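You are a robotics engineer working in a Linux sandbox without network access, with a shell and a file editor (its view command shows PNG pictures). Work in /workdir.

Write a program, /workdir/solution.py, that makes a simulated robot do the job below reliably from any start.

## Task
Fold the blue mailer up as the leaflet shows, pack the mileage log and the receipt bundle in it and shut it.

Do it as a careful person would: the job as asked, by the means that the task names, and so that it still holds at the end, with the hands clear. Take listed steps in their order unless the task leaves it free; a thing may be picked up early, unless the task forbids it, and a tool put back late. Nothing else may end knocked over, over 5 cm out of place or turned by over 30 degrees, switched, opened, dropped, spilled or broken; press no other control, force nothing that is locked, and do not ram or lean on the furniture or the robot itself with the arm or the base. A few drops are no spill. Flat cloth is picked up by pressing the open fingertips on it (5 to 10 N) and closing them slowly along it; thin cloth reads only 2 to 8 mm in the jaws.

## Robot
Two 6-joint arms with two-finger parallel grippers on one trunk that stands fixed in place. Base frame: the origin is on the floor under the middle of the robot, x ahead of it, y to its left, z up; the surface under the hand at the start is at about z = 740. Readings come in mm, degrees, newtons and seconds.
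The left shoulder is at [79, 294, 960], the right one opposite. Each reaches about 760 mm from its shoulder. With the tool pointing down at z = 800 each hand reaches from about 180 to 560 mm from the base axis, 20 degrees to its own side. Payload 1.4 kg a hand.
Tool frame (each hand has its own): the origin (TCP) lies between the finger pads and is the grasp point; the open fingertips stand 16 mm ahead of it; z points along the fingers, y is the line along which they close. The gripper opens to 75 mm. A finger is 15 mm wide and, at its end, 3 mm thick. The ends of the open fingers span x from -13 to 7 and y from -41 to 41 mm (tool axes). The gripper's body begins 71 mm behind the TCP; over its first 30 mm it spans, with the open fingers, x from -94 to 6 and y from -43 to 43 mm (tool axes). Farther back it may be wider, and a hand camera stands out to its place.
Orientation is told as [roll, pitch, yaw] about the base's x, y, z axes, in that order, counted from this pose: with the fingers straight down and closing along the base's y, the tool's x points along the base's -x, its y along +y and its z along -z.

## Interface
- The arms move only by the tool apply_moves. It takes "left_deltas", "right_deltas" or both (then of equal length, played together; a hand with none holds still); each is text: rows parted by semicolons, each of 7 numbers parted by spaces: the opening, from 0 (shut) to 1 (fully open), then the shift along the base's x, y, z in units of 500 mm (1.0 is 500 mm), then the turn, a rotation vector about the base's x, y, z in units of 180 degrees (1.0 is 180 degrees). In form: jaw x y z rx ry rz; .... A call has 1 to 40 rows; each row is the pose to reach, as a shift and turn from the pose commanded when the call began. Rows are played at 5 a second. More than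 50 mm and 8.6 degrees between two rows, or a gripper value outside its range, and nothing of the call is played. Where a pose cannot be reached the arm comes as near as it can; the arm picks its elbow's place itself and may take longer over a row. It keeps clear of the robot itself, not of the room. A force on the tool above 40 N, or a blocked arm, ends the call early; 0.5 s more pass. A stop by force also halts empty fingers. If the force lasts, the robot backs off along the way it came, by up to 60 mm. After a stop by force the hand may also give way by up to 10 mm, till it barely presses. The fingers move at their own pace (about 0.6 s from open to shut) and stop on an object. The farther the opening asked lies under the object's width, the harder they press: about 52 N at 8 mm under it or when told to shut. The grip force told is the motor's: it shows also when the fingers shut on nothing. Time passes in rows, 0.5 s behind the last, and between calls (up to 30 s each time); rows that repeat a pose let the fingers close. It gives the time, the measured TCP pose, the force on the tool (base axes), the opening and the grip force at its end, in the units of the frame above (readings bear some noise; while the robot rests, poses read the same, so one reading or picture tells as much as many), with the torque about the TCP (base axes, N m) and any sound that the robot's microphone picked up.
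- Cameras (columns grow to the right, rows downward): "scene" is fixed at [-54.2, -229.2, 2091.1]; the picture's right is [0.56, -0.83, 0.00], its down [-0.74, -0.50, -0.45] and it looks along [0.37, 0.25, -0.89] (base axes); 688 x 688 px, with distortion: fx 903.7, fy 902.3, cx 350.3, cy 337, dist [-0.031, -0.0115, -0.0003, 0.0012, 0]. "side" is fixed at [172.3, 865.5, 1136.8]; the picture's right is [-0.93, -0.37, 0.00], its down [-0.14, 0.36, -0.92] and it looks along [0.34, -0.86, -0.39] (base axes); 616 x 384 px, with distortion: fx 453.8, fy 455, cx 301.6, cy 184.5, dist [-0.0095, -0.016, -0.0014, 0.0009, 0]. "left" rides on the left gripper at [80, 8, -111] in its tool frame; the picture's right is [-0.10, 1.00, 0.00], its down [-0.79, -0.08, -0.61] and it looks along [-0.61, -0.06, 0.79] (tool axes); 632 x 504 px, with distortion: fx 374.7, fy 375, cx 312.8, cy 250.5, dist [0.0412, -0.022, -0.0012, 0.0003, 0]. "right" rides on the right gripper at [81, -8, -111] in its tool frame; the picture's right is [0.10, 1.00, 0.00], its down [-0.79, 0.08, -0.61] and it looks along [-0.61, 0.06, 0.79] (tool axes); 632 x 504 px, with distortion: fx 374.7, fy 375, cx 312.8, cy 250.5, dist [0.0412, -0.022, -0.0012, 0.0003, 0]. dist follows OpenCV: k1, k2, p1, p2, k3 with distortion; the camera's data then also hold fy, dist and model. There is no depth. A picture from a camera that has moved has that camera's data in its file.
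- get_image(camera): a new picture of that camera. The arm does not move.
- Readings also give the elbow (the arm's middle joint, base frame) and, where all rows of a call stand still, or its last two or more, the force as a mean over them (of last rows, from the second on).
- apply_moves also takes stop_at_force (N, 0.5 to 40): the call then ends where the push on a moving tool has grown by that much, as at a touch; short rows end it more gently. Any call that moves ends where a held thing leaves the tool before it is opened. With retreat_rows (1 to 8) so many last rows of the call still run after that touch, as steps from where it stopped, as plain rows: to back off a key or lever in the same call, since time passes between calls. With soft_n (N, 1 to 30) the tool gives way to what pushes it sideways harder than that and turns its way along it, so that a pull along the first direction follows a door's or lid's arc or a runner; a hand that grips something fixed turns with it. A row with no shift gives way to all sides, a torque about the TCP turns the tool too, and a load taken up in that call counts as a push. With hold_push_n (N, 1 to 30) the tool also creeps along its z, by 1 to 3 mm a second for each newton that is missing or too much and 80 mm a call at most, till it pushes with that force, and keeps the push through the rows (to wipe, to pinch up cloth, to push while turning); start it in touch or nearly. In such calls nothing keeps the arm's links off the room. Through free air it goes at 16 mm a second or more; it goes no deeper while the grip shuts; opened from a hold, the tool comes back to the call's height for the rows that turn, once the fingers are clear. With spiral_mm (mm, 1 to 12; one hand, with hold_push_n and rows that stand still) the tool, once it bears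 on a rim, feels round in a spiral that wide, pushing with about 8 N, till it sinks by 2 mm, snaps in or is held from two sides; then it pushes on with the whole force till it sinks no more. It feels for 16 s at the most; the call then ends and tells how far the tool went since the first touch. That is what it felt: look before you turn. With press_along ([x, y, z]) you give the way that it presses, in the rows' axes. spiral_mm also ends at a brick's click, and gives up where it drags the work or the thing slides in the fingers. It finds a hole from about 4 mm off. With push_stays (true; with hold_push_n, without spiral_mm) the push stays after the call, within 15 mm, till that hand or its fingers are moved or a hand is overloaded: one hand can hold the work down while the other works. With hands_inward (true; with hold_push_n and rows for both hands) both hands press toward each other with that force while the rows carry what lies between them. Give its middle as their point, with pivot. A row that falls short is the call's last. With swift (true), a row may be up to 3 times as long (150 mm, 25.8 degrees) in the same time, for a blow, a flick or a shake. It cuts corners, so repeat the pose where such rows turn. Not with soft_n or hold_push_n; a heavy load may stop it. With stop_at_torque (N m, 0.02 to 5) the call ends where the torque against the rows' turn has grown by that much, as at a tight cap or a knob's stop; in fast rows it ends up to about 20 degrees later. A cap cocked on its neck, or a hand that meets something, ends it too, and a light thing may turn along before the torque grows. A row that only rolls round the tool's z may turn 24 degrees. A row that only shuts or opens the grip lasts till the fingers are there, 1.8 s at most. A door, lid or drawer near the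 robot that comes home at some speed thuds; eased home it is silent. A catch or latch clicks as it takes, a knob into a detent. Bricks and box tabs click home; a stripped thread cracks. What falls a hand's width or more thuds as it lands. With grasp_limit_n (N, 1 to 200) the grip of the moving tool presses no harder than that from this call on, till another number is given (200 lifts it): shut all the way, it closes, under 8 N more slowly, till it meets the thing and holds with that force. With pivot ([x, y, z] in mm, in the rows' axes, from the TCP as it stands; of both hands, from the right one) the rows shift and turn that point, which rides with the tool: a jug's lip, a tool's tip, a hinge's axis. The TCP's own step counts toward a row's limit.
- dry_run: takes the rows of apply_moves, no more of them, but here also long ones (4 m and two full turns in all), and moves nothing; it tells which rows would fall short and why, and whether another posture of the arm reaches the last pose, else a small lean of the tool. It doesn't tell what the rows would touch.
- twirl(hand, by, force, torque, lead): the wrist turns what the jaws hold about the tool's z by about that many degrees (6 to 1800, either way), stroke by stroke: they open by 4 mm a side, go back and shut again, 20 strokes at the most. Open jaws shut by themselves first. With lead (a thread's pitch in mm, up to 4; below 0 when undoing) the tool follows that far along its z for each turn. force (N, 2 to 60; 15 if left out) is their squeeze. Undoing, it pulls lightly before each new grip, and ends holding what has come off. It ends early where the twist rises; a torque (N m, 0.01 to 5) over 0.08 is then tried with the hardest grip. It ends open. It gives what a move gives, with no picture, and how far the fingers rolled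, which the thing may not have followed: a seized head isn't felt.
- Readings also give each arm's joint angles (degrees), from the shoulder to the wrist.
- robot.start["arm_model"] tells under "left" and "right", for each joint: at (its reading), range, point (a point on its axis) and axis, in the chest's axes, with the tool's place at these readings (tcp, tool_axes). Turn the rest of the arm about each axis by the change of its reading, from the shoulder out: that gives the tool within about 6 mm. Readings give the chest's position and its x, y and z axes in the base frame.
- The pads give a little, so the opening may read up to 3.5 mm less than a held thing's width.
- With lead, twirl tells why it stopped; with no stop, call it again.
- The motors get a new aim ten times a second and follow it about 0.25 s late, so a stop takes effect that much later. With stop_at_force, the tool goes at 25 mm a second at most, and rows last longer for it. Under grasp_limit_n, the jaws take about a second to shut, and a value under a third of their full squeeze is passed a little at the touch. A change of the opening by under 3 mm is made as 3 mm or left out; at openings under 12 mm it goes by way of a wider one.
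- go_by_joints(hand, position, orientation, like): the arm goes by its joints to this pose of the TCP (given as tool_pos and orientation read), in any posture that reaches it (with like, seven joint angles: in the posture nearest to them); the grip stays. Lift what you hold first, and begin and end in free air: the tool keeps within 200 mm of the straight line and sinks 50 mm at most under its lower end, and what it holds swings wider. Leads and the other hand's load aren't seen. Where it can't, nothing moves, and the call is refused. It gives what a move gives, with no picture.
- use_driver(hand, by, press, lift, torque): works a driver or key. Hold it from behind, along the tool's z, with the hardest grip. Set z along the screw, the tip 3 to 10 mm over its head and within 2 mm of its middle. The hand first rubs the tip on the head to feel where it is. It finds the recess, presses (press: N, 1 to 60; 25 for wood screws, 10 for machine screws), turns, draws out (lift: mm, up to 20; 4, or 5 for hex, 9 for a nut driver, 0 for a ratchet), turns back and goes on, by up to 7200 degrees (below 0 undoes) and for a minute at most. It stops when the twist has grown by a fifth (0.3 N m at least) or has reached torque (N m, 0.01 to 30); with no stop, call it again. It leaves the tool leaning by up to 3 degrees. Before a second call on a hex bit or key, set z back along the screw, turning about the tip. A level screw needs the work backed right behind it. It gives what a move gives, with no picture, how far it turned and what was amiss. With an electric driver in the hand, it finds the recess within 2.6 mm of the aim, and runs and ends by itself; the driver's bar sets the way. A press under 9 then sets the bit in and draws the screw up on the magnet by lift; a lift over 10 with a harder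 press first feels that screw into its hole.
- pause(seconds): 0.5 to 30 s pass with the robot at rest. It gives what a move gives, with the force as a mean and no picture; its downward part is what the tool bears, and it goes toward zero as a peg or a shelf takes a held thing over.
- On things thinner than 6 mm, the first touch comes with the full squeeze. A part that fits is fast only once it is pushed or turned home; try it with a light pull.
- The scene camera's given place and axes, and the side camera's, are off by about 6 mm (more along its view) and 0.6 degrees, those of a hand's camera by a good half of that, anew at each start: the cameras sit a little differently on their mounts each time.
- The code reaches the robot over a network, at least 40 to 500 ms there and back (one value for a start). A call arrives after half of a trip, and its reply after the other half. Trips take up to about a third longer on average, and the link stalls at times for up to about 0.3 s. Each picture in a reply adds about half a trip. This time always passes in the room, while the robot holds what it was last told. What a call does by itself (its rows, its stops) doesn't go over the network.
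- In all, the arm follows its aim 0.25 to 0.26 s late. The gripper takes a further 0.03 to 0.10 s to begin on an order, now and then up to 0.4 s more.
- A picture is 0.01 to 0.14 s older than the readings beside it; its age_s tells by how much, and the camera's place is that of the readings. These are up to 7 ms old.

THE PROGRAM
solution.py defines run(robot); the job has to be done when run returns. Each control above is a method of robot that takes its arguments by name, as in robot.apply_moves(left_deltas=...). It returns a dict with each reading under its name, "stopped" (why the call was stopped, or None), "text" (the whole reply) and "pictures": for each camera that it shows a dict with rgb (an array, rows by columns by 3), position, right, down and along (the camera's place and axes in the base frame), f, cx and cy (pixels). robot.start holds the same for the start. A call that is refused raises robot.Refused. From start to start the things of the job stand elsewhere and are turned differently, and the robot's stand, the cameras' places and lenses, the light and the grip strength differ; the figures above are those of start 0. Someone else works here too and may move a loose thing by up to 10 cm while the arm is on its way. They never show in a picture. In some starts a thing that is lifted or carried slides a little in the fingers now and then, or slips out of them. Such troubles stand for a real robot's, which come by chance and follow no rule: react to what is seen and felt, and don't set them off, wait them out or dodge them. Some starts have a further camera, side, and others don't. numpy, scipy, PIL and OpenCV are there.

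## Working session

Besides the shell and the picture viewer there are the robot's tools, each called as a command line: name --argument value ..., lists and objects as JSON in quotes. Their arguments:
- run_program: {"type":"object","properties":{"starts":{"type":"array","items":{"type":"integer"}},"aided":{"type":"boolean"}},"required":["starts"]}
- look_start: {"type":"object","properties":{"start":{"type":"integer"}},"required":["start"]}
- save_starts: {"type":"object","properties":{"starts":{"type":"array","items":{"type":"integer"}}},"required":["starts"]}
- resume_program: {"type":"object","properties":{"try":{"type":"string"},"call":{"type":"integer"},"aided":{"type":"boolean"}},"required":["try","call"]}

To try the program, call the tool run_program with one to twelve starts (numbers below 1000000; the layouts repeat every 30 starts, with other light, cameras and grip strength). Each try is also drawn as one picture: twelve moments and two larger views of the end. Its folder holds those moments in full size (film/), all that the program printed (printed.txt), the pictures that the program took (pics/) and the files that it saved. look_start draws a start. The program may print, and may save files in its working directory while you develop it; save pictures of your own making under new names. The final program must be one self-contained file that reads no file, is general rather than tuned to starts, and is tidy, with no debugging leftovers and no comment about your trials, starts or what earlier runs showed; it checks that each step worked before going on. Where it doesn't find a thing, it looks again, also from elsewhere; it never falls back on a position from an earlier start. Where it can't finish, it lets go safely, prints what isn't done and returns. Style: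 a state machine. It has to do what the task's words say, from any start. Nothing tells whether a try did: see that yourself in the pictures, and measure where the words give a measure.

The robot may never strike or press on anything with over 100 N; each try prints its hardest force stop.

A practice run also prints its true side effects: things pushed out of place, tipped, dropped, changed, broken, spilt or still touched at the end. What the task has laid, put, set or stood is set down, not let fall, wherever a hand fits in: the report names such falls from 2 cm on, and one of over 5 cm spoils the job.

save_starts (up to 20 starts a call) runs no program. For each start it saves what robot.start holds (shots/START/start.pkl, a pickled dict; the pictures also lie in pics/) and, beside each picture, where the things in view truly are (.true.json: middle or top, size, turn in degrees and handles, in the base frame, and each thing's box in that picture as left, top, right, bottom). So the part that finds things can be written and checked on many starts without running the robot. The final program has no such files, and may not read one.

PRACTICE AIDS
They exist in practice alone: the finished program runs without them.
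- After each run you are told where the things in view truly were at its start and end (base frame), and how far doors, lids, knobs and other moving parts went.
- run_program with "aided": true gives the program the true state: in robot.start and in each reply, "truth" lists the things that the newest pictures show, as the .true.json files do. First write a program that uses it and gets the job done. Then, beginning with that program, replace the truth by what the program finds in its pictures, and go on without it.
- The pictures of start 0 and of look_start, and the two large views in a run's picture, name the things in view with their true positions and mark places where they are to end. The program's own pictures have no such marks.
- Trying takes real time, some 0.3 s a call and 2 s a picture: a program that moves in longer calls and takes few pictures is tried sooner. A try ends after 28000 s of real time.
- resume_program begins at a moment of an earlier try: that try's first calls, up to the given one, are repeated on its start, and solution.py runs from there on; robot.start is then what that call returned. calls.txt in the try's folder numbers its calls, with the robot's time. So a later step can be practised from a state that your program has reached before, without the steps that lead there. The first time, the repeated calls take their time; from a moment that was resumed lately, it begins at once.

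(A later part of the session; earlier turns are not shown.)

```bash
cd /workdir; cat src/f_machine.py; cat dev/dv.py
```

```text
# ---------------------------------------------------------------- the state machine

Step = namedtuple('Step', 'name hold work args', defaults=((),))
PLAN = [
    Step('fold up the back wall', Holding.hold_base, Folding.fold_back_wall),
    Step('fold up the front wall', Holding.hold_base, Folding.fold_front_wall),
    Step('turn in the left ears', Holding.hold_front_wall, Folding.fold_ears, ['left']),
    Step('raise the left side', Holding.hold_front_wall, Folding.raise_strip, ['left']),
    Step('right the back wall', Holding.hold_front_wall, Folding.right_back_wall),
    Step('lock the left side', Holding.hold_front_wall, Folding.lock_wall, ['left']),
    Step('turn in the right ears', Holding.hold_left_wall, Folding.fold_ears, ['right']),
    Step('raise the right side', Holding.hold_left_wall, Folding.raise_strip, ['right']),
    Step('lock the right side', Holding.hold_left_wall, Folding.lock_wall, ['right']),
    Step('pack the mileage log', Holding.stand_to_pack, Packing.pack, [ITEMS[0], 0]),
    Step('pack the receipt bundle', Holding.stand_to_pack, Packing.pack, [ITEMS[1], THICK]),
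    Step('fold the right wing', Holding.hold_lid, Shutting.fold_wing, ['right']),
    Step('fold the tuck flap', Holding.hold_lid, Shutting.fold_tuck),
    Step('fold the left wing', Holding.hold_front, Shutting.fold_wing, ['left']),
    Step('shut the lid', Holding.stand_to_shut, Shutting.shut_lid)]
TRIES = 5


class Job(Shutting):
    """Each state returns the next one. A trouble leads to back_off, to release or, after too many, to give_up."""

    def __init__(self, robot):
        super().__init__(robot)
        self.plan, self.troubles, self.calibrated = list(PLAN), 0, False
        self.setbacks = (Trouble, robot.Refused, ValueError, ArithmeticError)  # the last two: geometry without a solution

    def run(self, state=None):
        state = state or self.begin
        while state:
            try:
                state = state()
            except self.setbacks as trouble:
                state = self.react(state, trouble)

    def react(self, state, trouble):
        print(f'Trouble in trying to {self.plan[0].name}: {trouble}')
        self.troubles += 1
        if self.troubles >= TRIES:
            return self.give_up
        # What is still pinched in the air is not let go at the first doubt.
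        aloft = self.hold == Holding.hold_base and self.width('right') > 1 and self.troubles < 3
        keeps_hold = state == self.work and self.hold and (aloft or not isinstance(trouble, Lost))
        return self.back_off if keeps_hold else self.release

    def begin(self):
        self.move(step=40, turn=8, **{hand: [self.parked(hand)._replace(width=FULL_WIDTH)] for hand in HANDS})
        return self.search

    def search(self):
        if not self.calibrated:
            self.belief = Belief(self.arms)
        self.find_mailer()
        self.park(*HANDS)
        if not self.calibrated:
            self.calibrate()
            self.calibrated = True
        if self.plan[0].work == Folding.fold_front_wall and self.belief.angle('front wall') > 35:
            self.plan.pop(0)
        return self.take_hold

    def take_hold(self):
        hold = self.plan[0].hold
        if hold != self.hold:
            self.hold = None
            hold(self)
            self.hold = hold
        return self.work

    def work(self):
        step = self.plan[0]
        if not step.work(self, *step.args):
            raise Trouble('the check fails')
        self.plan.pop(0)
        self.troubles = 0
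        return self.take_hold if self.plan else self.finish

    def back_off(self):
        """The working hand gets clear, the holding one stays."""
        for hand in HANDS:
            if hand != self.holder:
                self.withdraw(hand)
        return self.take_hold

    def clear_hands(self):
        self.hold = None
        for hand in sorted(HANDS, key=lambda hand: hand == self.holder):
            with contextlib.suppress(*self.setbacks):
                if hand == self.holder:
                    self.lay_down()
            with contextlib.suppress(*self.setbacks):
                self.withdraw(hand)
        self.carry_with(None)
        if self.belief.angle('front wall') > 35 and self.belief.angle('left inner wall') < 80:
            self.belief.expect('front wall', 66, 8)

    def release(self):
        self.clear_hands()
        return self.search

    def give_up(self):
        self.clear_hands()
        print('Not done:', ', '.join(step.name for step in self.plan))

    def finish(self):
        print('The mailer is folded, packed and shut.')


def run(robot):
    Job(robot).run()
from core import *
import sys,pickle,os,time,glob,traceback
np.set_printoptions(precision=1,suppress=True,linewidth=200)
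FAKE=False
def short(n): return ''.join(w[0] for w in n.split())
TAGS='bw fw lears lraise rbw llock rears rraise rlock log bundle rwing tuck lwing shut'.split()
class Spy:
    """logs truth and odd texts"""
    def __init__(s,robot): s.calls=0; s.robot=robot; s.Refused=robot.Refused; s.start=robot.start; s.truth={}; s.fresh=[]; s.take(robot.start,True)
    def take(s,r,quiet=False):
        if r.get('truth'):
            s.fresh=[t['name'].replace('blue mailer ','') for t in r['truth']]; s.truth.update(zip(s.fresh,r['truth']))
        if 'left_tool_pos' in r:
            s.r=r; extra=[l[:150].replace('; the commanded pose is now the measured one','').replace('the held thing left the tool','LEFT') for l in r['text'].split('\n') if l and not l.startswith(('t:','left_','right_','chest','left joints','right joints','stops so far'))]
            if extra and not quiet: print('   >>',r['t'],extra)
        elif 'heard' in str(r.get('text')): print('   >> (pic)',[l for l in r['text'].split('\n') if 'heard' in l])
        return r
    def __getattr__(s,n):
        f=getattr(s.robot,n)
        def call(**k):
            s.calls+=1; return s.take(f(**k))
        return call
    def angles(s):
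        m=s.truth.get('blue mailer')
        if not m: return ''
        return f"box {np.round(m['centre']).astype(int).tolist()} {m['yaw']+90:.0f} tilt {m['tilt']} "+' '.join(f"{short(n)}={s.truth[n]['now']:.0f}" for n in CREASES if n in s.fresh and abs(s.truth[n]['now'])>.9)
class Dev(Job):
    until=None
    def __init__(s,robot):
        s.n=0; s.spy=Spy(robot); super().__init__(s.spy)
    def dump(s,data,cam,tag,**more):
        s.n+=1
        pickle.dump(dict(data,cam=cam,tag=tag,read={k:v for k,v in s.reading.items() if k not in('pictures','truth','text')},truth=dict(s.spy.truth),fresh=s.spy.fresh,x=s.belief.x.copy(),cov=s.belief.cov.copy(),slack=s.belief.slack.copy(),anchor=s.belief.anchor.copy(),root=s.belief.root,**more),open(f'snap_{s.n:03d}_{cam}.pkl','wb'))
    def picture(s,camera,tag=''):
        pic=super().picture(camera)
        s.dump(dict(rgb=pic.rgb,position=pic.pose[:3,3],right=pic.pose[:3,0],down=pic.pose[:3,1],along=pic.pose[:3,2],f=pic.focal[0],fy=pic.focal[1],cx=pic.centre[0],cy=pic.centre[1],dist=pic.dist),camera,tag,hidden=np.packbits(pic.hidden),joints=pic.joints,mount=pic.mount,width=pic.width,own=True); return pic
    def look(s,camera,*a,**k):
        seen=None
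        try: seen=super().look(camera,*a,**k); return seen
        finally:
            B=s.belief.mailer(); T=s.spy.truth
            err=' '.join(f"{short(n)}{s.belief.angle(n)-T[n]['now']:+.0f}" for n in CREASES if n in s.spy.fresh and abs(s.belief.angle(n)-T[n]['now'])>7)
            print(f"  look {s.n} {camera} {seen.met if seen else '-'}/{seen.due if seen else '-'} at {put(B,[0,0,1.5])} {heading(B[:3,0]):.0f} tilt {np.degrees(np.arccos(min(1,B[2,2]))):.0f}",' '.join(f'{short(n)}={a:.0f}' for n,a in s.belief.angles().items() if abs(a)>2),'| TRUE',s.spy.angles(),'| ERR '+err if err else '')
    def snap(s,tag,*cams):
        for c in cams or('side',):
            try: s.dump(s.listen(s.spy.get_image(camera=c))['pictures'][c],c,tag)
            except s.robot.Refused: pass
        print(f"[{tag}] t={s.reading['t']:.0f}",s.spy.angles())
    def move(s,**k):
        super().move(**k)
        f=sys._getframe(1).f_code.co_name
        if not FAKE and (f=='flatten_wall' and k['step']==3 or f=='seat_tab' and k.get('step')==3):
            h=[h for h in HANDS if h in k][0]; r=s.reading
            print(f"  {f[:4]} {h} t={r['t']} cmd={s.told[h].width:.1f} w={s.width(h)} G={r[h+'_gripper_force']} Fz={r[h+'_ft_force'][2]} tip={s.tip_on_mailer(h)} clicks={s.clicks}")
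    def peek(s,cam='side'): s.listen(s.spy.get_image(camera=cam))
    def say(s,tag,*hands,at=TIP):
        o=''; B=s.belief.mailer()
        for h in hands: o+=f" | {h[0].upper()} tip {put(inv(B)@s.tool(h),at)} F {B[:3,:3].T@np.array(s.reading.get(h+'_mean force',s.reading[h+'_ft_force']))} w {s.width(h)}"
        print(f' {tag}',s.spy.angles(),o)
    def trust(s):
        for n in CREASES:
            if n in s.spy.truth: s.belief.expect(n,s.spy.truth[n]['now'],1)
    def tag(s): return TAGS[len(PLAN)-len(s.plan)] if s.plan else 'end'
    def work(s):
        tag=s.tag(); s.save('pre_'+tag)
        nxt=super().work(); s.snap(tag,'scene')
        return None if tag==s.until else nxt
    def search(s):
        nxt=super().search(); s.save('search_'+s.tag()); return nxt
    def react(s,state,trouble):
        print('!!',s.tag(),state.__name__,'>'.join(f.name for f in traceback.extract_tb(trouble.__traceback__)[1:]),'call',s.spy.calls,'snap',s.n+1)
        s.snap('TROUBLE','scene','left','right','side'); s.save(f'trouble{s.spy.calls}')
        return super().react(state,trouble)
    def save(s,tag):
        if os.path.exists(f'state_{tag}.pkl'): tag+=f'_{s.spy.calls}'
        d={k:v for k,v in s.__dict__.items() if k not in('robot','spy','until','setbacks') and not callable(v)}; d['reading']={k:v for k,v in s.reading.items() if k!='pictures'}
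        d['plan']=len(s.plan); d['hold']=s.hold and s.hold.__name__
        pickle.dump((d,s.spy.calls,s.spy.truth),open(f'state_{tag}.pkl','wb')); print('CP',tag,'call',s.spy.calls,'t',s.reading['t'])
    @classmethod
    def load(cls,robot,run,tag):
        s=cls.__new__(cls); s.robot=s.spy=Spy(robot); Job.__init__(s,s.spy)
        d,s.spy.calls,s.spy.truth=pickle.load(open(glob.glob(f'/workdir/runs/{run}*/state_{tag}.pkl')[0],'rb')); s.__dict__.update(d)
        s.plan=PLAN[len(PLAN)-d['plan']:]; s.hold=d['hold'] and getattr(Holding,d['hold'])
        return s
def _truth_pose(s,item):
    t=s.spy.truth.get(item.name); return t and np.array(t['centre'],float)
def _see_item(s,camera,item,*a,**k):
    pose=Job.see_item(s,camera,item,*a,**k); c=_truth_pose(s,item)
    if c is not None: print(f'  item {s.n} {camera} {item.name[:7]}',None if pose is None else put(inv(pose),c)-[0,0,8],'' if item.name in s.spy.fresh else 'stale', 'in box',put(inv(flat(*s.spy.truth['blue mailer']['centre'][:2],s.spy.truth['blue mailer']['yaw']+90)),c) if c[1]>20 else '')
    return pose
def _seen_grip(s,item,grip):
    new=Job.seen_grip(s,item,grip); c=_truth_pose(s,item)
    if c is not None: print(f'  held {s.n} {item.name[:7]} moved',(new-grip)[:3,3],'truth in new frame',put(new@inv(s.tool('right')),c)-[0,0,8],'' if item.name in s.spy.fresh else 'stale')
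    return new
Dev.see_item=_see_item; Dev.seen_grip=_seen_grip
def _watch_lid(s):
    r=Job.watch_lid(s); T=s.spy.truth
    if 'lid' in T: print('  watch seen %.0f/%.0f'%r,'true %.0f/%.0f'%(T['lid']['now'],T['tuck flap']['now']),s.belief.mailer()[:2,3],np.array(T['blue mailer']['centre'][:2]),'w',s.width('left'),'F',s.reading['left_ft_force'])
    return r
Dev.watch_lid=_watch_lid
```

```bash
cd /workdir; sed -n 1,480p src/e_steps.py
```

```text
# ---------------------------------------------------------------- finding and holding the mailer

LEAFLET_SLOPE = 0.65  # the leaflet behind the work leans back by this much for its height
# Where the mailer is put for each part of the work, so that both arms reach it and it is clear of the tray.
HANDOVER = frame(rot(EZ * 55) @ rot(EY * 6), [365, 130, 950])
LID_HANDOVER = frame(rot(EZ * 33) @ rot(EY * 13), [345, 168, 922])
ALOFT = frame(rot(EZ * 86) @ rot(EY * -5) @ rot(EX * 62), [395, 25, 1155])
EAR_PLACE = {'left': flat(372, 238, 10), 'right': flat(363, 254, -21)}
ROLL_PLACE = {'left': flat(370, 238, 4), 'right': flat(365, 150, 0)}
STRIP_OFFER = {'left': flat(360, 110, 12, TABLE + 90) @ about(-48 * EY, EX * 20),
               'right': flat(360, 190, -8, TABLE + 60) @ about(80 * EY, EX * -20)}
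PACKING_PLACE = flat(343, 134, -3)
SHUTTING_PLACE = flat(395, 138, 9)
# The right hand on the base, and on the front wall as that lies flat; the hands at the sides of the lid as that lies flat.
FROM_FRONT = aim([0, 0, 0], EX, x=-EY)[:3, :3]
FRONT_GRIP = aim([-WALL_X - 16, -48, CARD / 2], [cos(30), sin(30), 0], x=-EY)
FROM_SIDE = {'left': aim([0, 0, 0], [-sin(38), -cos(38), 0], x=EX)[:3, :3],
             'right': aim([0, 0, 0], [-sin(22), cos(22), 0], x=-EX)[:3, :3]}


def folded(name, angle):
    return unfolded({name: angle})[name]


class Holding(Rig):
    def viewpoints(self, hand):
        """The scene camera, and then a hand's camera from one place after another."""
        yield 'scene'
        for out in (310, 160, 440, 235, 375):
            way = Way(frame(lean(14, 180, SIDE[hand] * 135), [265, SIDE[hand] * out, 1000]), FULL_WIDTH)
            if self.reaches(hand, way) and self.route(hand, way):
                self.go(hand, way)
                yield hand

    def find_mailer(self):
        for camera in self.viewpoints('left'):
            picture, belief = self.picture(camera), self.belief.copy()
            pose = flat(350, 100, 0)
            for reach in (400, 60):
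                pose = find_outline(picture, belief.camera(picture), belief.angles(), pose[:3, 3], reach)
            belief.lay_mailer(8, 3, pose)
            belief, seen = belief.after(picture, 8 if camera == 'scene' else 25)
            if seen.met > max(25, 0.55 * seen.due):
                self.belief = belief
                return
        raise Trouble('the mailer is nowhere to be seen')

    def calibrate(self):
        """Learns where hands and cameras truly are, from views of the flat blank."""
        behind = grid((-40, 560), (0, 280))
        leaflet = max(self.card()[:, 0].max() + 10, 480)
        self.room = np.c_[leaflet + LEAFLET_SLOPE * behind[:, 1], behind + [0, TABLE]]
        base = self.belief.mailer()
        over = flat(np.clip(base[0, 3], 300, 360), base[1, 3], heading(base[:3, 0]) / 2)
        for hand, s in SIDE.items():
            views = 0
            for place, z, x in (((10, s * 20, 170), (0, -s * 0.15, -1), (-0.3, s, 0)),
                                ((30, s * 70, 110), (0.1, -s * 0.1, -1), (-1, s * 0.3, 0)),
                                ((-10, s * 30, 90), (0, -s * 0.5, -1), (0, s, 0))):
                self.go_any(hand, [Way(over @ aim(np.add(place, [0, s * 60 * k, 0]), np.add(z, [0.4 * k, -s * k, 0]), x=x))
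                                   for k in (0, 0.2, 0.4, 0.6, 0.8, 1)])
                picture = self.picture(hand)
                self.belief.see_fingertips(picture)
                belief, seen = self.belief.first_fit(picture)
                if seen.share() > 0.65:
                    self.belief, views = belief, views + 1
            self.park(hand)
            if views < 2:
                raise Lost(f'the {hand} camera does not show the blank where it should be')
        if self.belief.fit(self.picture('scene'), 4).share() < 0.75:
            raise Lost('the blank has been moved')

    def tip_on_mailer(self, hand, point=TIP):
        return put(inv(self.belief.mailer()) @ self.tool(hand), point)

    def lid(self):
        return self.belief.mailer() @ unfolded(self.belief.angles())['lid']

    def held_at(self, place, front=90):
        """The way of the hand that carries the mailer, with the base at a place."""
        return Way(place @ unfolded({'front wall': front})[self.belief.root] @ inv(self.held))

    def press_down(self):
        """The hand that has put the mailer on the table keeps it there."""
        way = self.goal[self.holder]
        if self.holder == 'left':
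            self.grip('left', 16)
            self.grip('left', 0)
        self.move(hold=1, **{self.holder: [pressing(way, -8 * EZ)]})
        self.belief.expect('front wall', 89, 1.5)
        self.belief.lay_mailer(4, 2)
        self.held = None

    def shift(self, place, panel='base'):
        self.relax(self.holder)
        self.carry_with(self.holder, panel)
        self.move(**{self.holder: [self.held_at(pose) for pose in
                                   (frame(p=8 * EZ) @ self.belief.mailer(), frame(p=8 * EZ) @ place, place)]})

    def let_go(self, hand, width=30, back=70):
        self.relax(hand)
        self.grip(hand, max(width, self.told[hand].width))
        if self.holder == hand:
            self.carry_with(None)
            self.belief.lay_mailer(3, 2)
        ways = [drawn_back(self.goal[hand], length) for length in range(10, back + 1, 10)]
        self.move(**{hand: [self.goal[hand], *itertools.takewhile(lambda way: self.reaches(hand, way, 1.5), ways)][-1:]})

    def take_by_slot(self):
        """Puts the left fingertips into a tab's slot and spreads them."""
        def clear(R):
            return hand_gap(self.at([0, SLOT_Y, -5], R).pose, 0, TRUNK) > 25

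        def tap(y):
            way = self.at([-1, y, CARD + 1.3], R, 0)
            self.move(step=6, hold=1, left=[raised(way, 7), way, pressing(way, -5 * EZ)])
            return self.tip_on_mailer('left')[2]

        R = next(filter(clear, (lean(tilt, 0, 180) for tilt in range(10, 40))), lean(40, 0, 180))
        self.go('left', self.at([0, SLOT_Y, 28], R, 0))
        self.belief.lay_mailer(2, 1)
        self.look('scene')
        self.look('left')
        level = tap(68)
        for off in (0, 1, -1, 2, -2, 3, -3, 4, -4, 5, -5):
            if tap(SLOT_Y + 1 + off) < level - 1.6:
                # The push has to go on growing while the fingers spread, or the arm lets it off.
                self.move(hold=1, left=[pressing(self.goal['left'], -13 * EZ)])
                self.move(hold=4, left=[pressing(self.goal['left']._replace(width=12), -14 * EZ)])
                if self.width('left') > 4:
                    raise Trouble('the fingertips slid out of the slot')
                return self.carry_with('left')
        raise Trouble('the fingertips do not find the slot')

    def lift_blank(self):
        """Draws the blank out from under the trunk with its far end raised, clear of the leaflet."""
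        start, near = self.belief.mailer(), self.card()[:, 0].min()
        out = max(0, 188 - near)
        tilt = 9 + out / 9

        def tipped(angle, ahead, height):
            return frame(p=[ahead, 0, height]) @ about([near, 0, TABLE], -angle * EY) @ start

        self.carry(tipped(0, 0, 6), tipped(tilt / 2, out / 4, 16), tipped(tilt, out, 20), step=8)
        self.carry(tipped(tilt, out, 60), tipped(5, 205 - near, 150), HANDOVER, step=15, turn=4)

    def pinch_base(self):
        self.belief.loosen(Belief.PLACE, [2, 2, 2, 2, 2, 1])
        self.look('left')
        self.move(step=30, right=[self.at([-130, -30, 25], FROM_FRONT, 50), self.at([-120, 0, CARD / 2], FROM_FRONT, 50)])
        self.move(hold=1, right=[self.at([x, 0, CARD / 2], FROM_FRONT, 24) for x in (-50, -26)])
        self.pinch('right')
        self.carry_with('right')

    def leave_slot(self):
        """The fingertips are wedged in the slot: rocking pries them out."""
        way = self.goal['left']
        for angle in (16, 24, 32, 40):
            self.move(step=6, hold=1, left=[raised(way._replace(pose=way.pose @ about(TIP, EX * angle)), angle / 2.4)])
            if self.width('left') > 5:
                return self.move(left=[drawn_back(self.goal['left'], 30)])
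        raise Trouble('the fingertips stay in the slot')

    def pinch_lid(self):
        """The left fingers reach across the wing onto the lid."""
        grip = frame(FROM_SIDE['left'], [138, 50, CARD / 2] - FROM_SIDE['left'] @ TIP)
        self.go('left', drawn_back(Way(self.lid() @ grip, 36), 95))
        self.look('scene')
        self.look('left')
        self.move(step=10, hold=1, left=[Way(self.lid() @ grip)])
        self.pinch('left')
        self.carry_with('left', 'lid')

    def pinch_front(self):
        """The right fingers reach down the front wall of the finished tray."""
        R = lean(15, -90, -90)
        self.go('right', self.at([-56, -62, 85], R, 36))
        self.look('scene')
        self.look('right')
        self.move(step=10, hold=1, right=[self.at([-55, -52, 50], R), self.at([-53, -45, 24], R), self.at([-WALL_X, -42, 11], R, 20)])
        self.pinch('right')
        self.carry_with('right', 'base')

    def astride(self, hand, height, width, tilt=27):
        """The fingers astride a side wall."""
        return self.at([-16 - 0.6 * (27 - tilt) + 0.3 * max(0, 25 - height), SIDE[hand] * EAR_Y, height], lean(tilt, 180, 180), width)

    # The holds that the steps ask for.

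    def hold_base(self):
        """The right hand holds the base in the air, from the front. It stands ready, for the slot's hold doesn't last."""
        lies_flat = self.belief.angle('back wall') < 25
        self.go('right', Way((HANDOVER if lies_flat else LID_HANDOVER) @ frame(FROM_FRONT, [-146, -170, 140]), 50))
        if lies_flat:
            self.take_by_slot()
            self.lift_blank()
            self.pinch_base()
            self.leave_slot()
        else:
            self.pinch_lid()
            self.carry_with('left', 'base')
            self.carry(frame(p=30 * EZ) @ self.belief.mailer(), flat(345, 140, 25, TABLE + 45), LID_HANDOVER, step=15, turn=4)
            self.pinch_base()
            self.grip('left', 36)
            self.carry(self.belief.mailer() @ frame(p=-90 * EY))

    def hold_front_wall(self):
        """The right hand holds the loose front wall upright, with the base on the table."""
        def way(width):
            return Way(self.belief.mailer() @ folded('front wall', self.belief.angle('front wall')) @ FRONT_GRIP, width)

        if not self.holder:
            self.go('right', drawn_back(way(40), 75))
            self.measure('right', 'front wall', 50, 65, 80)
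            self.move(step=10, hold=1, right=[way(30)])
            self.pinch('right')
            self.carry_with('right', 'front wall')
            self.shift(EAR_PLACE['left'], 'front wall')
        else:
            self.move(step=15, turn=4, right=[self.held_at(frame(p=height * EZ) @ EAR_PLACE['left'], front)
                                              for height, front in ((130, 56), (55, 56), (10, 78), (0, 90))])
        self.press_down()
        self.look('scene')

    def hold_left_wall(self):
        """The left hand holds the finished left wall, with the base on the table."""
        self.go('left', self.astride('left', 85, 34, 19))
        self.look('left')
        self.move(hold=1, left=[self.astride('left', 70, 34, 19), self.astride('left', 25, 34, 19)])
        self.pinch('left', 4)
        relieved = self.holder
        self.carry_with('left', 'base')
        if relieved:
            self.let_go('right', 24)
            self.park('right')
        self.shift(EAR_PLACE['right'])
        self.press_down()
        self.look('scene')

    def stand_at(self, place):
        self.park(*(hand for hand in HANDS if hand != self.holder))
        if np.any(np.greater(apart(self.belief.mailer(), place), (16, 7))):
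            if not self.holder:
                self.pinch_front()
            self.shift(place)
        if self.holder:
            self.let_go(self.holder)
            self.park(*HANDS)
        self.look('scene')

    def stand_to_pack(self):
        self.stand_at(PACKING_PLACE)

    def stand_to_shut(self):
        self.stand_at(SHUTTING_PLACE)

    def hold_lid(self):
        self.stand_to_pack()
        self.pinch_lid()
        self.move(left=[pressing(self.goal['left'], -3 * EZ)])

    def hold_front(self):
        self.stand_to_pack()
        self.pinch_front()
        self.move(hold=1, right=[pressing(self.goal['right'], -8 * EZ)])

    # Getting clear after a trouble.

    def withdraw(self, hand):
        """Takes a hand out of whatever it is at, and parks it."""
        if hand == 'right' and self.load:
            self.put_back()
        with contextlib.suppress(Trouble):
            if hand_gap(self.tool(hand), self.width(hand), self.card()) < 20 or hand == self.holder:
                self.let_go(hand, min(self.width(hand) + 20, FULL_WIDTH), 90)
        self.park(hand)

    def put_back(self):
        item, picked = self.load
        self.move(step=20, right=[raised(self.goal['right'], max(0, picked.pose[2, 3] + 100 - self.goal['right'].pose[2, 3])),
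                                  raised(picked, 100)])
        self.move(step=8, hold=1, right=[picked])
        self.grip('right', item.breadth + 14)
        self.load = None
        self.move(right=[raised(self.goal['right'], 70)])

    def lay_down(self):
        """Brings the carried mailer as near to the table as the hand can take it and still draw out."""
        hand = self.holder
        self.carry_with(hand, 'base')
        height, places = self.belief.mailer()[2, 3], []
        if height > TABLE + 12:
            points = np.vstack([card_points(self.belief.angles()), put(inv(self.held), hand_points(20))])
            for pitch, yaw, x in itertools.product((0, 15, 30, 40), (0, 20), (330, 365)):
                place = flat(x, 150, yaw) @ frame(rot(EY * pitch))
                far, _, up = put(place, points).T
                lowest = TABLE + np.max(TABLE + np.maximum(0, far - self.room[:, 0].min() - 20) / LEAFLET_SLOPE - up)
                places += [flat(x, 150, yaw, z) @ frame(rot(EY * pitch)) for z in np.arange(lowest, height, 20)]
            for place in sorted(places, key=lambda place: place[2, 3]):
                ways = [raised(self.held_at(place), min(height - place[2, 3], 100)), self.held_at(place)]
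                if all(self.reaches(hand, way) for way in (drawn_back(ways[1]._replace(width=60), 90), *ways)):
                    self.move(step=15, turn=4, **{hand: ways})
                    break
        if hand == 'left' and self.told['left'].width > self.width('left') + 5:
            self.leave_slot()
        elif self.belief.mailer()[2, 3] > TABLE + 12:
            self.grip(hand, 60)


# ---------------------------------------------------------------- folding the walls

SETTING_TIME = 5  # seconds for which a crease is held, so that it keeps its fold
# How a hand leans at an ear at three fold angles; where it pushes, up the wall and out; how far it folds the ear.
EAR_PUSHES = {
    ('left', 'back'): ({-36: (52, 125, 230), 60: (56, 139, 205), 155: (64, 143, 195)}, (28, 33), 151),
    ('left', 'front'): ({0: (47, 103, 120), 60: (43, 107, 124), 155: (49, 85, 83)}, (-26, 31), 148),
    ('right', 'back'): ({-36: (67, -86, 1), 60: (46, -105, -53), 155: (44, -129, -85)}, (27, 32), 153),
    ('right', 'front'): ({0: (33, -70, -84), 60: (42, -87, -94), 155: (40, -89, -84)}, (-27, 32), 148)}


def front_wall_pose(angle):
    """Where the front wall is held while the base is turned up against it by this angle."""
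    s = angle / 135
    return frame(rot(EZ * (44 + 22 * s)) @ rot(EY * (30 - 8 * s)) @ rot(EX * (33 + 16 * s)), [425, 40, 975])


class Folding(Holding):
    """A crease springs back by two fifths, so each is folded well past its place. The steps return whether they worked."""

    def present(self, pose):
        self.park('left')
        self.carry(pose, step=15, turn=4)
        self.belief.loosen(Belief.PLACE, [3, 3, 3, 2, 2, 2])

    def round_back_crease(self, place, angle, gap=0):
        """One fingertip folds the back wall while the other comes to lie under the base, till the jaws squeeze both."""
        along, inward = fold_axes('back wall', angle)
        slope = np.interp(angle, [0, 110], [47, 12])
        upper = [WALL_X, 20, CARD / 2] + 44 * along - (CARD / 2 + gap) * inward
        width = (upper[2] + np.interp(angle, [0, 90, 125, 138], [25, 14, 10, 0])) / cos(slope)
        push = place[:3, :3] @ inward * np.interp(angle, [0, 15, 130, 145], [0, 6, 6, 3]) * (gap == 0)
        pose = place @ aim(upper, [-cos(slope), 0, sin(slope)], x=-EY, at=pad(1, width))
        return (Way(pose, width, [(push, pad(1, width))]),
                self.goal['right']._replace(loads=[(-push, put(self.held, upper))]))

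    def turn_back_wall(self, place, angles, gap=0):
        """Returns the place to aim at next, which makes up for how far the arms gave way."""
        left, right = zip(*[self.round_back_crease(place, angle, gap) for angle in angles])
        self.move(left=left, right=right, step=12, turn=6, hold=1)
        lag = put(self.belief.mailer() @ inv(place) @ left[-1].pose, TIP) - put(self.tool('left'), TIP)
        return frame(p=0.7 * lag) @ place

    def fold_back_wall(self):
        self.present(ALOFT)
        self.look('scene')
        self.go('left', drawn_back(self.round_back_crease(self.belief.mailer(), 0, 14)[0], 45))
        self.look('left')
        place = start = self.belief.mailer()
        self.turn_back_wall(place, (0,), 14)
        for angles in ((0, 15, 30), (45, 60), (75, 90), (105, 115), (130,), (138,), (148,)):
            place = self.turn_back_wall(place, angles)
            self.belief.expect('back wall', 0.6 * angles[-1], 8)
        for _ in range(2):
            lever = WALL_X - self.tip_on_mailer('left', pad(1, self.width('left')))[0]
            self.grip('left', 2 + lever * 0.5)
        self.wait(SETTING_TIME)
        self.turn_back_wall(place, (140, 125), 1)
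        self.turn_back_wall(start, (110, 95, 85), 8)
        self.belief.expect('back wall', 87, 6)
        for hand in HANDS:
            self.belief.expect(hand + ' back ear', -28, 8)
        self.move(left=[drawn_back(self.goal['left'], 70)])
        self.present(front_wall_pose(0))
        self.measure('scene', 'back wall', 75, 60, 45, 25, 5)
        return self.belief.angle('back wall') > 65

    def strip_way(self, hand, outer, place=None, y=133, width=0, slant=20):
        """A hand that pinches the side strip from its end."""
        s, place = SIDE[hand], self.belief.mailer() if place is None else place
        grip = aim([-16, s * y, CARD / 2], [sin(slant), -s * cos(slant), 0], x=-EX)
        return Way(place @ folded(hand + ' outer wall', outer) @ grip, width)

    def turn_front_wall(self, angles, strip):
        self.move(step=12, turn=5, right=[Way(front_wall_pose(a) @ inv(self.held)) for a in angles],
                  left=[Way(front_wall_pose(a) @ inv(folded('front wall', a)) @ strip) for a in angles])
        self.belief.expect('front wall', angles[-1], 5)

    def fold_front_wall(self):
        """The left hand takes the blank by its strip, the right one moves to the front wall, and they fold it between them."""
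        self.present(front_wall_pose(0))
        self.look('scene')
        self.go('left', self.strip_way('left', 0, y=230, width=50, slant=0))
        self.look('left')
        self.move(step=10, hold=1, left=[self.strip_way('left', 0, y=y, width=width, slant=0) for y, width in ((185, 50), (135, 26))])
        self.pinch('left')
        self.hold = None
        self.carry_with('left')
        self.grip('right', 16)
        self.move(step=8, hold=1, right=[Way(self.belief.mailer() @ folded('front wall', self.belief.angle('front wall')) @ FRONT_GRIP)])
        self.pinch('right')
        self.carry_with('right', 'front wall')
        strip = inv(self.belief.mailer()) @ self.goal['left'].pose
        farthest = min(106, 186 - self.belief.angle('back wall'))  # beyond it the lid would meet the right wrist
        self.turn_front_wall((10, 30, 50, 70, 90, farthest), strip)
        self.wait(SETTING_TIME)
        self.turn_front_wall((80, 56), strip)
        self.belief.expect('back wall', 78, 6)
        self.grip('left', 30)
        self.move(step=15, left=[drawn_back(self.goal['left'], 90)])
        self.park('left')
        self.belief.loosen(Belief.PLACE, [3, 3, 3, 2, 2, 2])
        self.measure('scene', 'front wall', 45, 30, 10)
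        return self.belief.angle('front wall') > 35

    def ear_way(self, hand, wall, angle, gap=0):
        leans, (up, out), _ = EAR_PUSHES[hand, wall]
        spot = [up + math.copysign(WALL_X, up), SIDE[hand] * (EAR_Y + out)]
        return self.against(f'{hand} {wall} ear', angle, spot, lean(*blend(leans, angle)), gap)

    def fold_ear(self, hand, wall):
        name = f'{hand} {wall} ear'
        self.go(hand, drawn_back(self.ear_way(hand, wall, self.belief.angle(name), 10), 35))
        self.look(hand)
        start = self.belief.angle(name)
        self.move(step=8, **{hand: [self.ear_way(hand, wall, start, 10)]
                             + [self.ear_way(hand, wall, a) for a in np.linspace(start, EAR_PUSHES[hand, wall][2], 11)]})
        self.wait(SETTING_TIME)
        self.move(step=8, **{hand: [self.ear_way(hand, wall, 120), raised(self.ear_way(hand, wall, 85), 5),
                                    raised(self.ear_way(hand, wall, 85), 50)]})
        self.belief.expect(name, 92, 5)
        self.look(hand, [(name, 70), (name, 45), (name, start), ('back wall', self.belief.angle('back wall') - 8)])

    def fold_ears(self, hand):
        def loose():
            return [wall for wall in ('back', 'front') if self.belief.angle(f'{hand} {wall} ear') < 72]

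        for wall in loose():
            self.fold_ear(hand, wall)
        self.park(hand)
        return not loose()

    def raise_strip(self, hand):
        """The other hand lifts the mailer to offer the strip, which is pinched and stood up as it is put back."""
        other, name, place = OTHER[hand], hand + ' outer wall', ROLL_PLACE[hand]
        self.relax(other)
        self.carry_with(other, 'front wall' if hand == 'left' else 'base')
        start = self.belief.mailer()
        self.move(hold=1, **{other: [self.held_at(frame(p=15 * EZ) @ start, 80), self.held_at(frame(p=70 * EZ) @ start, 58),
                                     self.held_at(STRIP_OFFER[hand], 45)]})
        if hand == 'left':
            self.belief.expect('front wall', 50, 8)
        self.belief.loosen(Belief.PLACE, [4, 4, 4, 2, 2, 2])
        self.look('scene')
        outer = self.belief.angle(name)
        self.go(hand, self.strip_way(hand, outer, y=225, width=50))
        self.look(hand)
        here = self.belief.mailer()
        self.move(step=10, hold=1, **{hand: [self.strip_way(hand, outer, y=190, width=50), self.strip_way(hand, outer, width=24)]})
        self.pinch(hand)
        stages = [(between(here, place, 0.3), 55, 25), (frame(p=30 * EZ) @ place, 70, 55), (place, 78, 75), (place, 90, 88)]
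        self.move(step=10, **{other: [self.held_at(pose, front) for pose, front, _ in stages],
                              hand: [self.strip_way(hand, angle, pose) for pose, _, angle in stages]})
        self.belief.expect(name, 40, 6)
        self.grip(hand, 30)
        self.move(step=15, **{hand: [drawn_back(self.goal[hand], 80)]})
        self.press_down()
        self.measure(hand, name, 20, 0)
        return self.belief.angle(name) > 22

    def right_back_wall(self):
        """Pushes the lid's left wing forward, so that the back wall stays nearly upright."""
        def way(angle, gap=0):
            return self.against('left lid wing', 0, [155, 98], lean(38, 101, 192), gap, {'back wall': angle})

        start = self.belief.angle('back wall')
        self.go('left', drawn_back(way(start, 12), 45))
        self.move(step=10, hold=1, left=[way(start, 12)] + [way(a) for a in np.linspace(start, 100, 4)])
        self.move(step=15, left=[drawn_back(self.goal['left'], 60)])
```

```bash
cd /workdir; cat src/d_rig.py
```

```text
# ---------------------------------------------------------------- the robot

FULL_WIDTH = 75.0
# pose: where the tool truly is to be; width: the opening in mm; loads: pairs of a force that it exerts and where.
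Way = namedtuple('Way', 'pose width loads', defaults=(None, ()))
# What the motors are told.
Order = namedtuple('Order', 'pose width joints')


def rows_between(a, b, step, turn):
    count = max(1, math.ceil(max(np.max(np.divide(apart(a[hand].pose, b[hand].pose), [step, turn])) for hand in a) - 1e-6))
    return [{hand: Order(between(a[hand].pose, b[hand].pose, s), *(u + s * (v - u) for u, v in zip(a[hand][1:], b[hand][1:])))
             for hand in a} for s in np.arange(1, count + 1) / count]


def row_text(start, order):
    shift, turn = order.pose[:3, 3] - start.pose[:3, 3], rotvec(order.pose[:3, :3] @ start.pose[:3, :3].T)
    return ' '.join(f'{v:.6f}' for v in (np.clip(order.width / FULL_WIDTH, 0, 1), *shift / 500, *turn / 180))


def aim(place, z, x=None, y=None, at=TIP):
    """Tool pose with its point `at` on a place, pointing along z, its x or y as near as can be to the one given."""
    z = unit(z)
    y = unit(np.cross(z, x if y is None else np.cross(y, z)))
    R = np.array([np.cross(y, z), y, z]).T
    return frame(R, np.asarray(place, float) - R @ at)


def lean(tilt, toward, camera):
    """A hand with the fingers down and its camera toward one heading, then tilted toward another."""
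    upright = aim([0, 0, 0], -EZ, x=[cos(camera), sin(camera), 0])[:3, :3]
    return rot(tilt * np.array([-sin(toward), cos(toward), 0])) @ upright


def pad(finger, width):
    """The end of one finger's pad in the tool's frame."""
    return TIP + [0, finger * width / 2, 0]


def shifted(way, by):
    return way._replace(pose=frame(p=by) @ way.pose, loads=())


def raised(way, height):
    return shifted(way, height * EZ)


def drawn_back(way, length):
    return shifted(way, -length * way.pose[:3, 2])


def pressing(way, force):
    return way._replace(loads=[(np.asarray(force, float), TIP)])


def thrusting(way, force):
    return pressing(way, force * way.pose[:3, 2])


def grid(*ranges, step=20):
    axes = [np.linspace(a, b, 1 + math.ceil((b - a) / step)) for a, b in ranges]
    return np.stack(np.meshgrid(*axes), -1).reshape(-1, len(ranges))


TRUNK = np.vstack([grid((160, 160), (-440, 440), (790, 850)), grid((60, 160), (-440, 440), (850, 850))])


@functools.cache
def hand_planes(width):
    return [np.unique(ConvexHull(hull).equations.round(4), axis=0) for hull in hand_hulls(width)]


@functools.cache
def hand_points(width):
    return np.vstack([a + (b - a) * s for hull in hand_hulls(width) for a in hull for b in hull
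                      for s in (0, 0.25, 0.5)]).round()[::2]


@functools.cache
def finger_points(width):
    return np.vstack([np.linspace(a, b, 50) for hull in hand_hulls(width)[:2] for a, b in itertools.combinations(hull, 2)])


def hand_gap(pose, width, points):
    """How far a hand stays from a cloud of points."""
    local = put(inv(pose), points)
    local = local[np.abs(local - [0, 0, -90]).max(1) < 190]
    return min((local @ planes[:, :3].T + planes[:, 3]).max(1).min(initial=90) for planes in hand_planes(round(width)))


class Rig:
    """Moves the hands to true poses and keeps the belief up to date."""

    def __init__(self, robot):
        self.robot, self.reading = robot, robot.start
        chest = np.array(robot.start['chest position'], float).round()
        self.arms = {hand: Arm(robot.start['arm_model'][hand], chest) for hand in HANDS}
        self.belief = Belief(self.arms)
        self.holder = None  # the hand that grips the mailer
        self.hold = None  # the method that gave it its hold
        self.held = None  # where the mailer is in that hand, unless it stands on the table
        self.load = None  # what the right hand has picked up to pack
        self.room = np.zeros((0, 3))  # points of what stands behind the work
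        self.clicks, self.clicks_before, self.put_in = 0, {}, set()
        self.told = {hand: Order(self.read_pose(hand), FULL_WIDTH, self.joints(hand)) for hand in HANDS}
        self.goal = {hand: Way(self.tool(hand), FULL_WIDTH) for hand in HANDS}
        self.astray = set(HANDS)  # hands whose commanded pose is only roughly known

    def listen(self, reply):
        self.clicks += sum(line.count('click') for line in reply['text'].splitlines() if line.startswith('heard'))
        return reply

    def read_pose(self, hand):
        return frame(from_rpy(self.reading[hand + '_orientation']), self.reading[hand + '_tool_pos'])

    def joints(self, hand):
        return self.arms[hand].solve(self.read_pose(hand), np.array(self.reading[hand + '_joint angles'])[JOINTS])[0]

    def width(self, hand):
        return self.reading[hand + '_width']

    def tool(self, hand):
        return self.belief.tool(hand, self.joints(hand))

    def order_for(self, hand, way, last):
        """What to command so that the soft arm comes to lie as the way asks."""
        q, error = self.belief.joints_for(hand, way.pose, last.joints)
        if error > 2 or self.arms[hand].spare(q) < 1:
            raise Trouble(f'the {hand} hand cannot reach {way.pose[:3, 3].round()}')
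        q = q + sum(self.arms[hand].give(q, force, at) for force, at in way.loads)
        return Order(self.arms[hand].forward(q), last.width if way.width is None else way.width, q)

    def halfway(self, hand, a, b):
        """Midway between two orders, turned the way round that the wrist allows."""
        q = (a.joints + b.joints) / 2
        return Order(frame(self.arms[hand].forward(q)[:3, :3], (a.pose[:3, 3] + b.pose[:3, 3]) / 2), (a.width + b.width) / 2, q)

    def move(self, step=12, turn=5, hold=0, **paths):
        """Takes one hand or both through lists of ways, by at most `step` mm and `turn` degrees a row."""
        orders = [{hand: self.told[hand] for hand in paths}]
        for i in range(max(map(len, paths.values()))):
            last = orders[-1]
            order = {hand: self.order_for(hand, ways[min(i, len(ways) - 1)], last[hand]) for hand, ways in paths.items()}
            if max(np.abs(order[hand].joints - last[hand].joints).max() for hand in paths) > 90:
                orders.append({hand: self.halfway(hand, last[hand], order[hand]) for hand in paths})
            orders.append(order)
        for hand, ways in paths.items():
            self.goal[hand] = ways[-1]._replace(width=orders[-1][hand].width)
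        rows = [row for a, b in zip(orders, orders[1:]) for row in rows_between(a, b, step, turn)] + orders[-1:] * hold
        hitches = 0
        while rows:
            played, why = self.play(rows[:40])
            rows = rows[played:]
            if why:
                hitches += 1
                trouble = self.trouble_with(why, paths, hitches)
                if trouble:
                    self.goal.update({hand: Way(self.tool(hand), self.told[hand].width) for hand in paths})
                    raise trouble
                for hand in set(HANDS) - set(paths):
                    if self.goal[hand].loads:
                        self.move(**{hand: [self.goal[hand]]})
                rows = rows_between({hand: self.told[hand] for hand in paths}, rows[0], 12, 5) + rows[1:]

    def trouble_with(self, why, moving, hitches):
        """Nothing is amiss if card slid out of fingers that only push it, or if the resting hand felt a jolt."""
        named = re.search(r'\((\w+) hand\)', why)
        hand, slipped = named and named[1], 'left the tool' in why
        if slipped and self.load and hand == 'right':
            self.load = None
            return Trouble('the load slipped out of the fingers')
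        if slipped and hand == self.holder:
            self.carry_with(None)
            return Lost('the mailer slipped out of the fingers')
        if hitches > 8 or not slipped and hand in (None, *moving):
            return Trouble(f'a move was cut short: {why}')

    def play(self, rows):
        """One call. Returns how many rows are done and why it stopped, if it did."""
        rest = {hand: self.measured(hand) for hand in HANDS}
        self.reading = self.listen(self.robot.apply_moves(**{
            hand + '_deltas': ';'.join(row_text(self.told[hand], row[hand]) for row in rows) for hand in rows[0]}))
        self.told.update(rows[-1])
        if self.held is not None:
            self.belief.put_root(self.tool(self.holder) @ self.held)
        why, done = self.reading['stopped'], len(rows)
        if why:
            # A stop sets the aim of both hands to where they are.
            row = re.search(r'row (\d+)', why)
            done = min(done, int(row[1]) if row else 1) - 1
            self.told.update({hand: self.measured(hand)._replace(width=rows[done][hand].width) if hand in rows[0]
                              else rest[hand] for hand in HANDS})
            self.astray = set(HANDS)
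        elif 'out of reach' in self.reading['text']:
            # A row that falls short is the call's last.
            short = re.findall(r'row (\d+):.*short by ([\d.]+) mm and ([\d.]+) deg', self.reading['text'])
            done, *miss = np.array(short or [(done, 99, 99)], float).max(0).astype(int)
            self.told.update({hand: order._replace(joints=self.joints(hand)) for hand, order in rows[done - 1].items()})
            self.astray |= set(rows[0])
            why = None if max(miss) < 6 else 'out of reach'
        return done, why

    def measured(self, hand):
        return Order(self.read_pose(hand), self.told[hand].width, self.joints(hand))

    def reaches(self, hand, way, spare=3):
        q, error = self.belief.joints_for(hand, way.pose, self.told[hand].joints)
        return error < 0.5 and self.arms[hand].spare(q) > spare and hand_gap(self.arms[hand].forward(q), way.width or 0, TRUNK) > 25

    def arm_points(self, hand, q):
        """Points along the forearm and the wrist."""
        joints = self.arms[hand].chain(q + self.belief.x[Belief.OFFSETS[hand]])[1]
        return np.vstack([np.linspace(joints[2], joints[3], 7), joints[4:]])

    def arm_hulls(self, hand):
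        joints = self.arms[hand].chain(self.joints(hand) + self.belief.x[Belief.OFFSETS[hand]])[1]
        ball = unit([v for v in itertools.product((-1, 0, 1), repeat=3) if any(v)])
        return [np.vstack([a + 45 * ball, b + 45 * ball]) for a, b in zip(joints, joints[1:])]

    def route_gap(self, hand, route, width, things):
        """The least room that hand and arm have on the way, leaving out where it begins and ends."""
        other = OTHER[hand]
        beside = put(self.tool(other), hand_points(round(self.told[other].width)))
        other_arm, gaps = self.arm_points(other, self.told[other].joints), []
        for q in route:
            pose, arm = self.belief.tool(hand, q), self.arm_points(hand, q)
            gaps.append(min(hand_gap(pose, width, things), hand_gap(self.arms[hand].forward(q), width, TRUNK) - 16,
                            hand_gap(pose, width, beside) - 14, hand_gap(pose, width, other_arm) - 55,
                            put(pose, hand_points(round(width)))[:, 2].min() - TABLE,
                            cdist(arm, things).min() - 45, cdist(arm, beside).min() - 55, cdist(arm, other_arm).min() - 100))
        return np.min(np.array(gaps) - np.minimum(0, np.minimum(gaps[0], gaps[-1]) - 16))

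    def card(self):
        return put(self.belief.mailer(), card_points(self.belief.angles()))

    def route(self, hand, way):
        """Ways through the air that take an empty hand there, round whatever is in between."""
        here = self.goal[hand]._replace(loads=())
        way = way._replace(width=here.width if way.width is None else way.width, loads=())
        things = np.vstack([self.card(), self.room])
        outward = [0, SIDE[hand], 0.6]
        detours = [lambda w: w, lambda w: drawn_back(w, 70), lambda w: raised(w, 90),
                   lambda w: shifted(drawn_back(w, 40), np.multiply(outward, 100)), lambda w: raised(drawn_back(w, 70), 130)]
        pairs = sorted(itertools.product(range(len(detours)), repeat=2), key=sum)
        best = (-np.inf, None)
        for stops in ([[detours[a](here), detours[b](way)] for a, b in pairs]
                      + [[detours[a](here), self.parked(hand), detours[b](way)] for a, b in pairs]):
            route = [self.told[hand].joints]
            try:
                for stop in stops + [way]:
                    q = self.order_for(hand, stop, Order(None, 0, route[-1])).joints
                    route += list(np.linspace(route[-1], q, 1 + math.ceil(np.abs(q - route[-1]).max() / 5 - 0.01))[1:])
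            except Trouble:
                continue
            gap = self.route_gap(hand, route, max(here.width, way.width), things)
            if gap > best[0]:
                best = (gap, route)
            if gap > 14:
                break
        return [Way(self.belief.tool(hand, q), way.width) for q in best[1][1:]] + [way] if best[0] > 0 else []

    def go(self, hand, way):
        route = self.route(hand, way)
        if not route:
            raise Trouble(f'the {hand} hand finds no clear way to {way.pose[:3, 3].round()}')
        self.move(step=40, turn=8, **{hand: route})

    def go_any(self, hand, ways):
        """Goes to the first of the ways that can be reached."""
        for way in ways:
            if self.reaches(hand, way) and self.route(hand, way):
                return self.go(hand, way)
        raise Trouble(f'the {hand} hand finds no clear way to {ways[0].pose[:3, 3].round()}')

    def parked(self, hand):
        return Way(frame(lean(0, 0, 180 + SIDE[hand] * 30), [270, SIDE[hand] * 430, 950]))

    def park(self, *hands):
        for hand in hands:
            self.go(hand, self.parked(hand))
            if hand in self.astray:
                pose, _, q = self.told[hand]
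                self.reading = self.robot.go_by_joints(hand=hand, position=pose[:3, 3].tolist(), orientation=to_rpy(pose),
                                                       like=np.insert(q, 2, 0).tolist())
                self.astray.discard(hand)

    def at(self, place, R, width=None, point=TIP):
        """A way given in the mailer's frame."""
        return Way(self.belief.mailer() @ frame(R, np.asarray(place, float) - R @ point), width)

    def against(self, name, angle, spot, R, gap=0, angles=None):
        """The way in which shut fingers, turned as R in the mailer's frame, push a panel to an angle from outside.
        The spot is a point of the panel as it lies flat."""
        panel = unfolded({**self.belief.angles(), **(angles or {}), name: angle})[name]
        pose = frame(R, put(panel, [*spot, 0]) - R @ TIP)
        points = put(inv(panel) @ pose, finger_points(0))
        points = points[(panel_at(points) == NAMES.index(name)) & (points[:, 2] < 30)]
        first = points[points[:, 2].argmax()]
        pose = self.belief.mailer() @ frame(p=-panel[:3, 2] * (first[2] + gap)) @ pose
        lever = (first - PANELS[name].hinge) @ PANELS[name].out
        force = self.belief.mailer()[:3, :3] @ panel[:3, 2] * crease_moment(name, angle) / lever
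        return Way(pose, 0, [] if gap else [(force, TIP)])

    def carry(self, *poses, **pace):
        """Takes the held mailer through poses."""
        self.move(**pace, **{self.holder: [Way(pose @ inv(self.held)) for pose in poses]})

    def look(self, camera, guesses=(), reach=25):
        self.belief, seen = self.belief.after(self.picture(camera), reach, guesses)
        if seen.fails():
            raise Lost(f'the {camera} camera does not show the mailer where it should be')
        if self.held is not None:
            self.carry_with(self.holder)
        return seen

    def measure(self, camera, name, *angles):
        """Looks how far a crease is folded, with some angles in mind."""
        self.look(camera, [(name, angle) for angle in angles])

    def wait(self, seconds):
        self.reading = self.listen(self.robot.pause(seconds=seconds))

    def grip(self, hand, width):
        self.move(hold=3, **{hand: [self.goal[hand]._replace(width=width)]})

    def pinch(self, hand, least=1):
        self.grip(hand, 0)
        if self.width(hand) < least:
            raise Lost(f'the {hand} fingers have shut on nothing')

    def relax(self, hand):
        self.move(hold=1, **{hand: [self.goal[hand]._replace(loads=())]})

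    def carry_with(self, hand, panel=None):
        self.belief.hang_from(panel or self.belief.root)
        self.holder, self.held = hand, inv(self.tool(hand)) @ self.belief.root_pose() if hand else None

    def picture(self, camera):
        picture = Picture(camera, self.listen(self.robot.get_image(camera=camera))['pictures'][camera])
        if camera in HANDS:
            picture.mount = inv(self.read_pose(camera)) @ picture.pose
            picture.joints, picture.width = self.joints(camera), self.width(camera)
        back = inv(self.belief.camera(picture))
        for hand in HANDS:
            hulls = hand_hulls(self.width(hand))[:3 if hand == camera else None]
            picture.hide([put(back @ self.tool(hand), hull) for hull in hulls], 15 if camera in HANDS else 7)
        picture.hide([put(back, TRUNK)], 21 if camera in HANDS else 3)
        if camera == 'scene':
            picture.hide([put(back, hull) for hand in HANDS for hull in self.arm_hulls(hand)], 3)
        return picture
```

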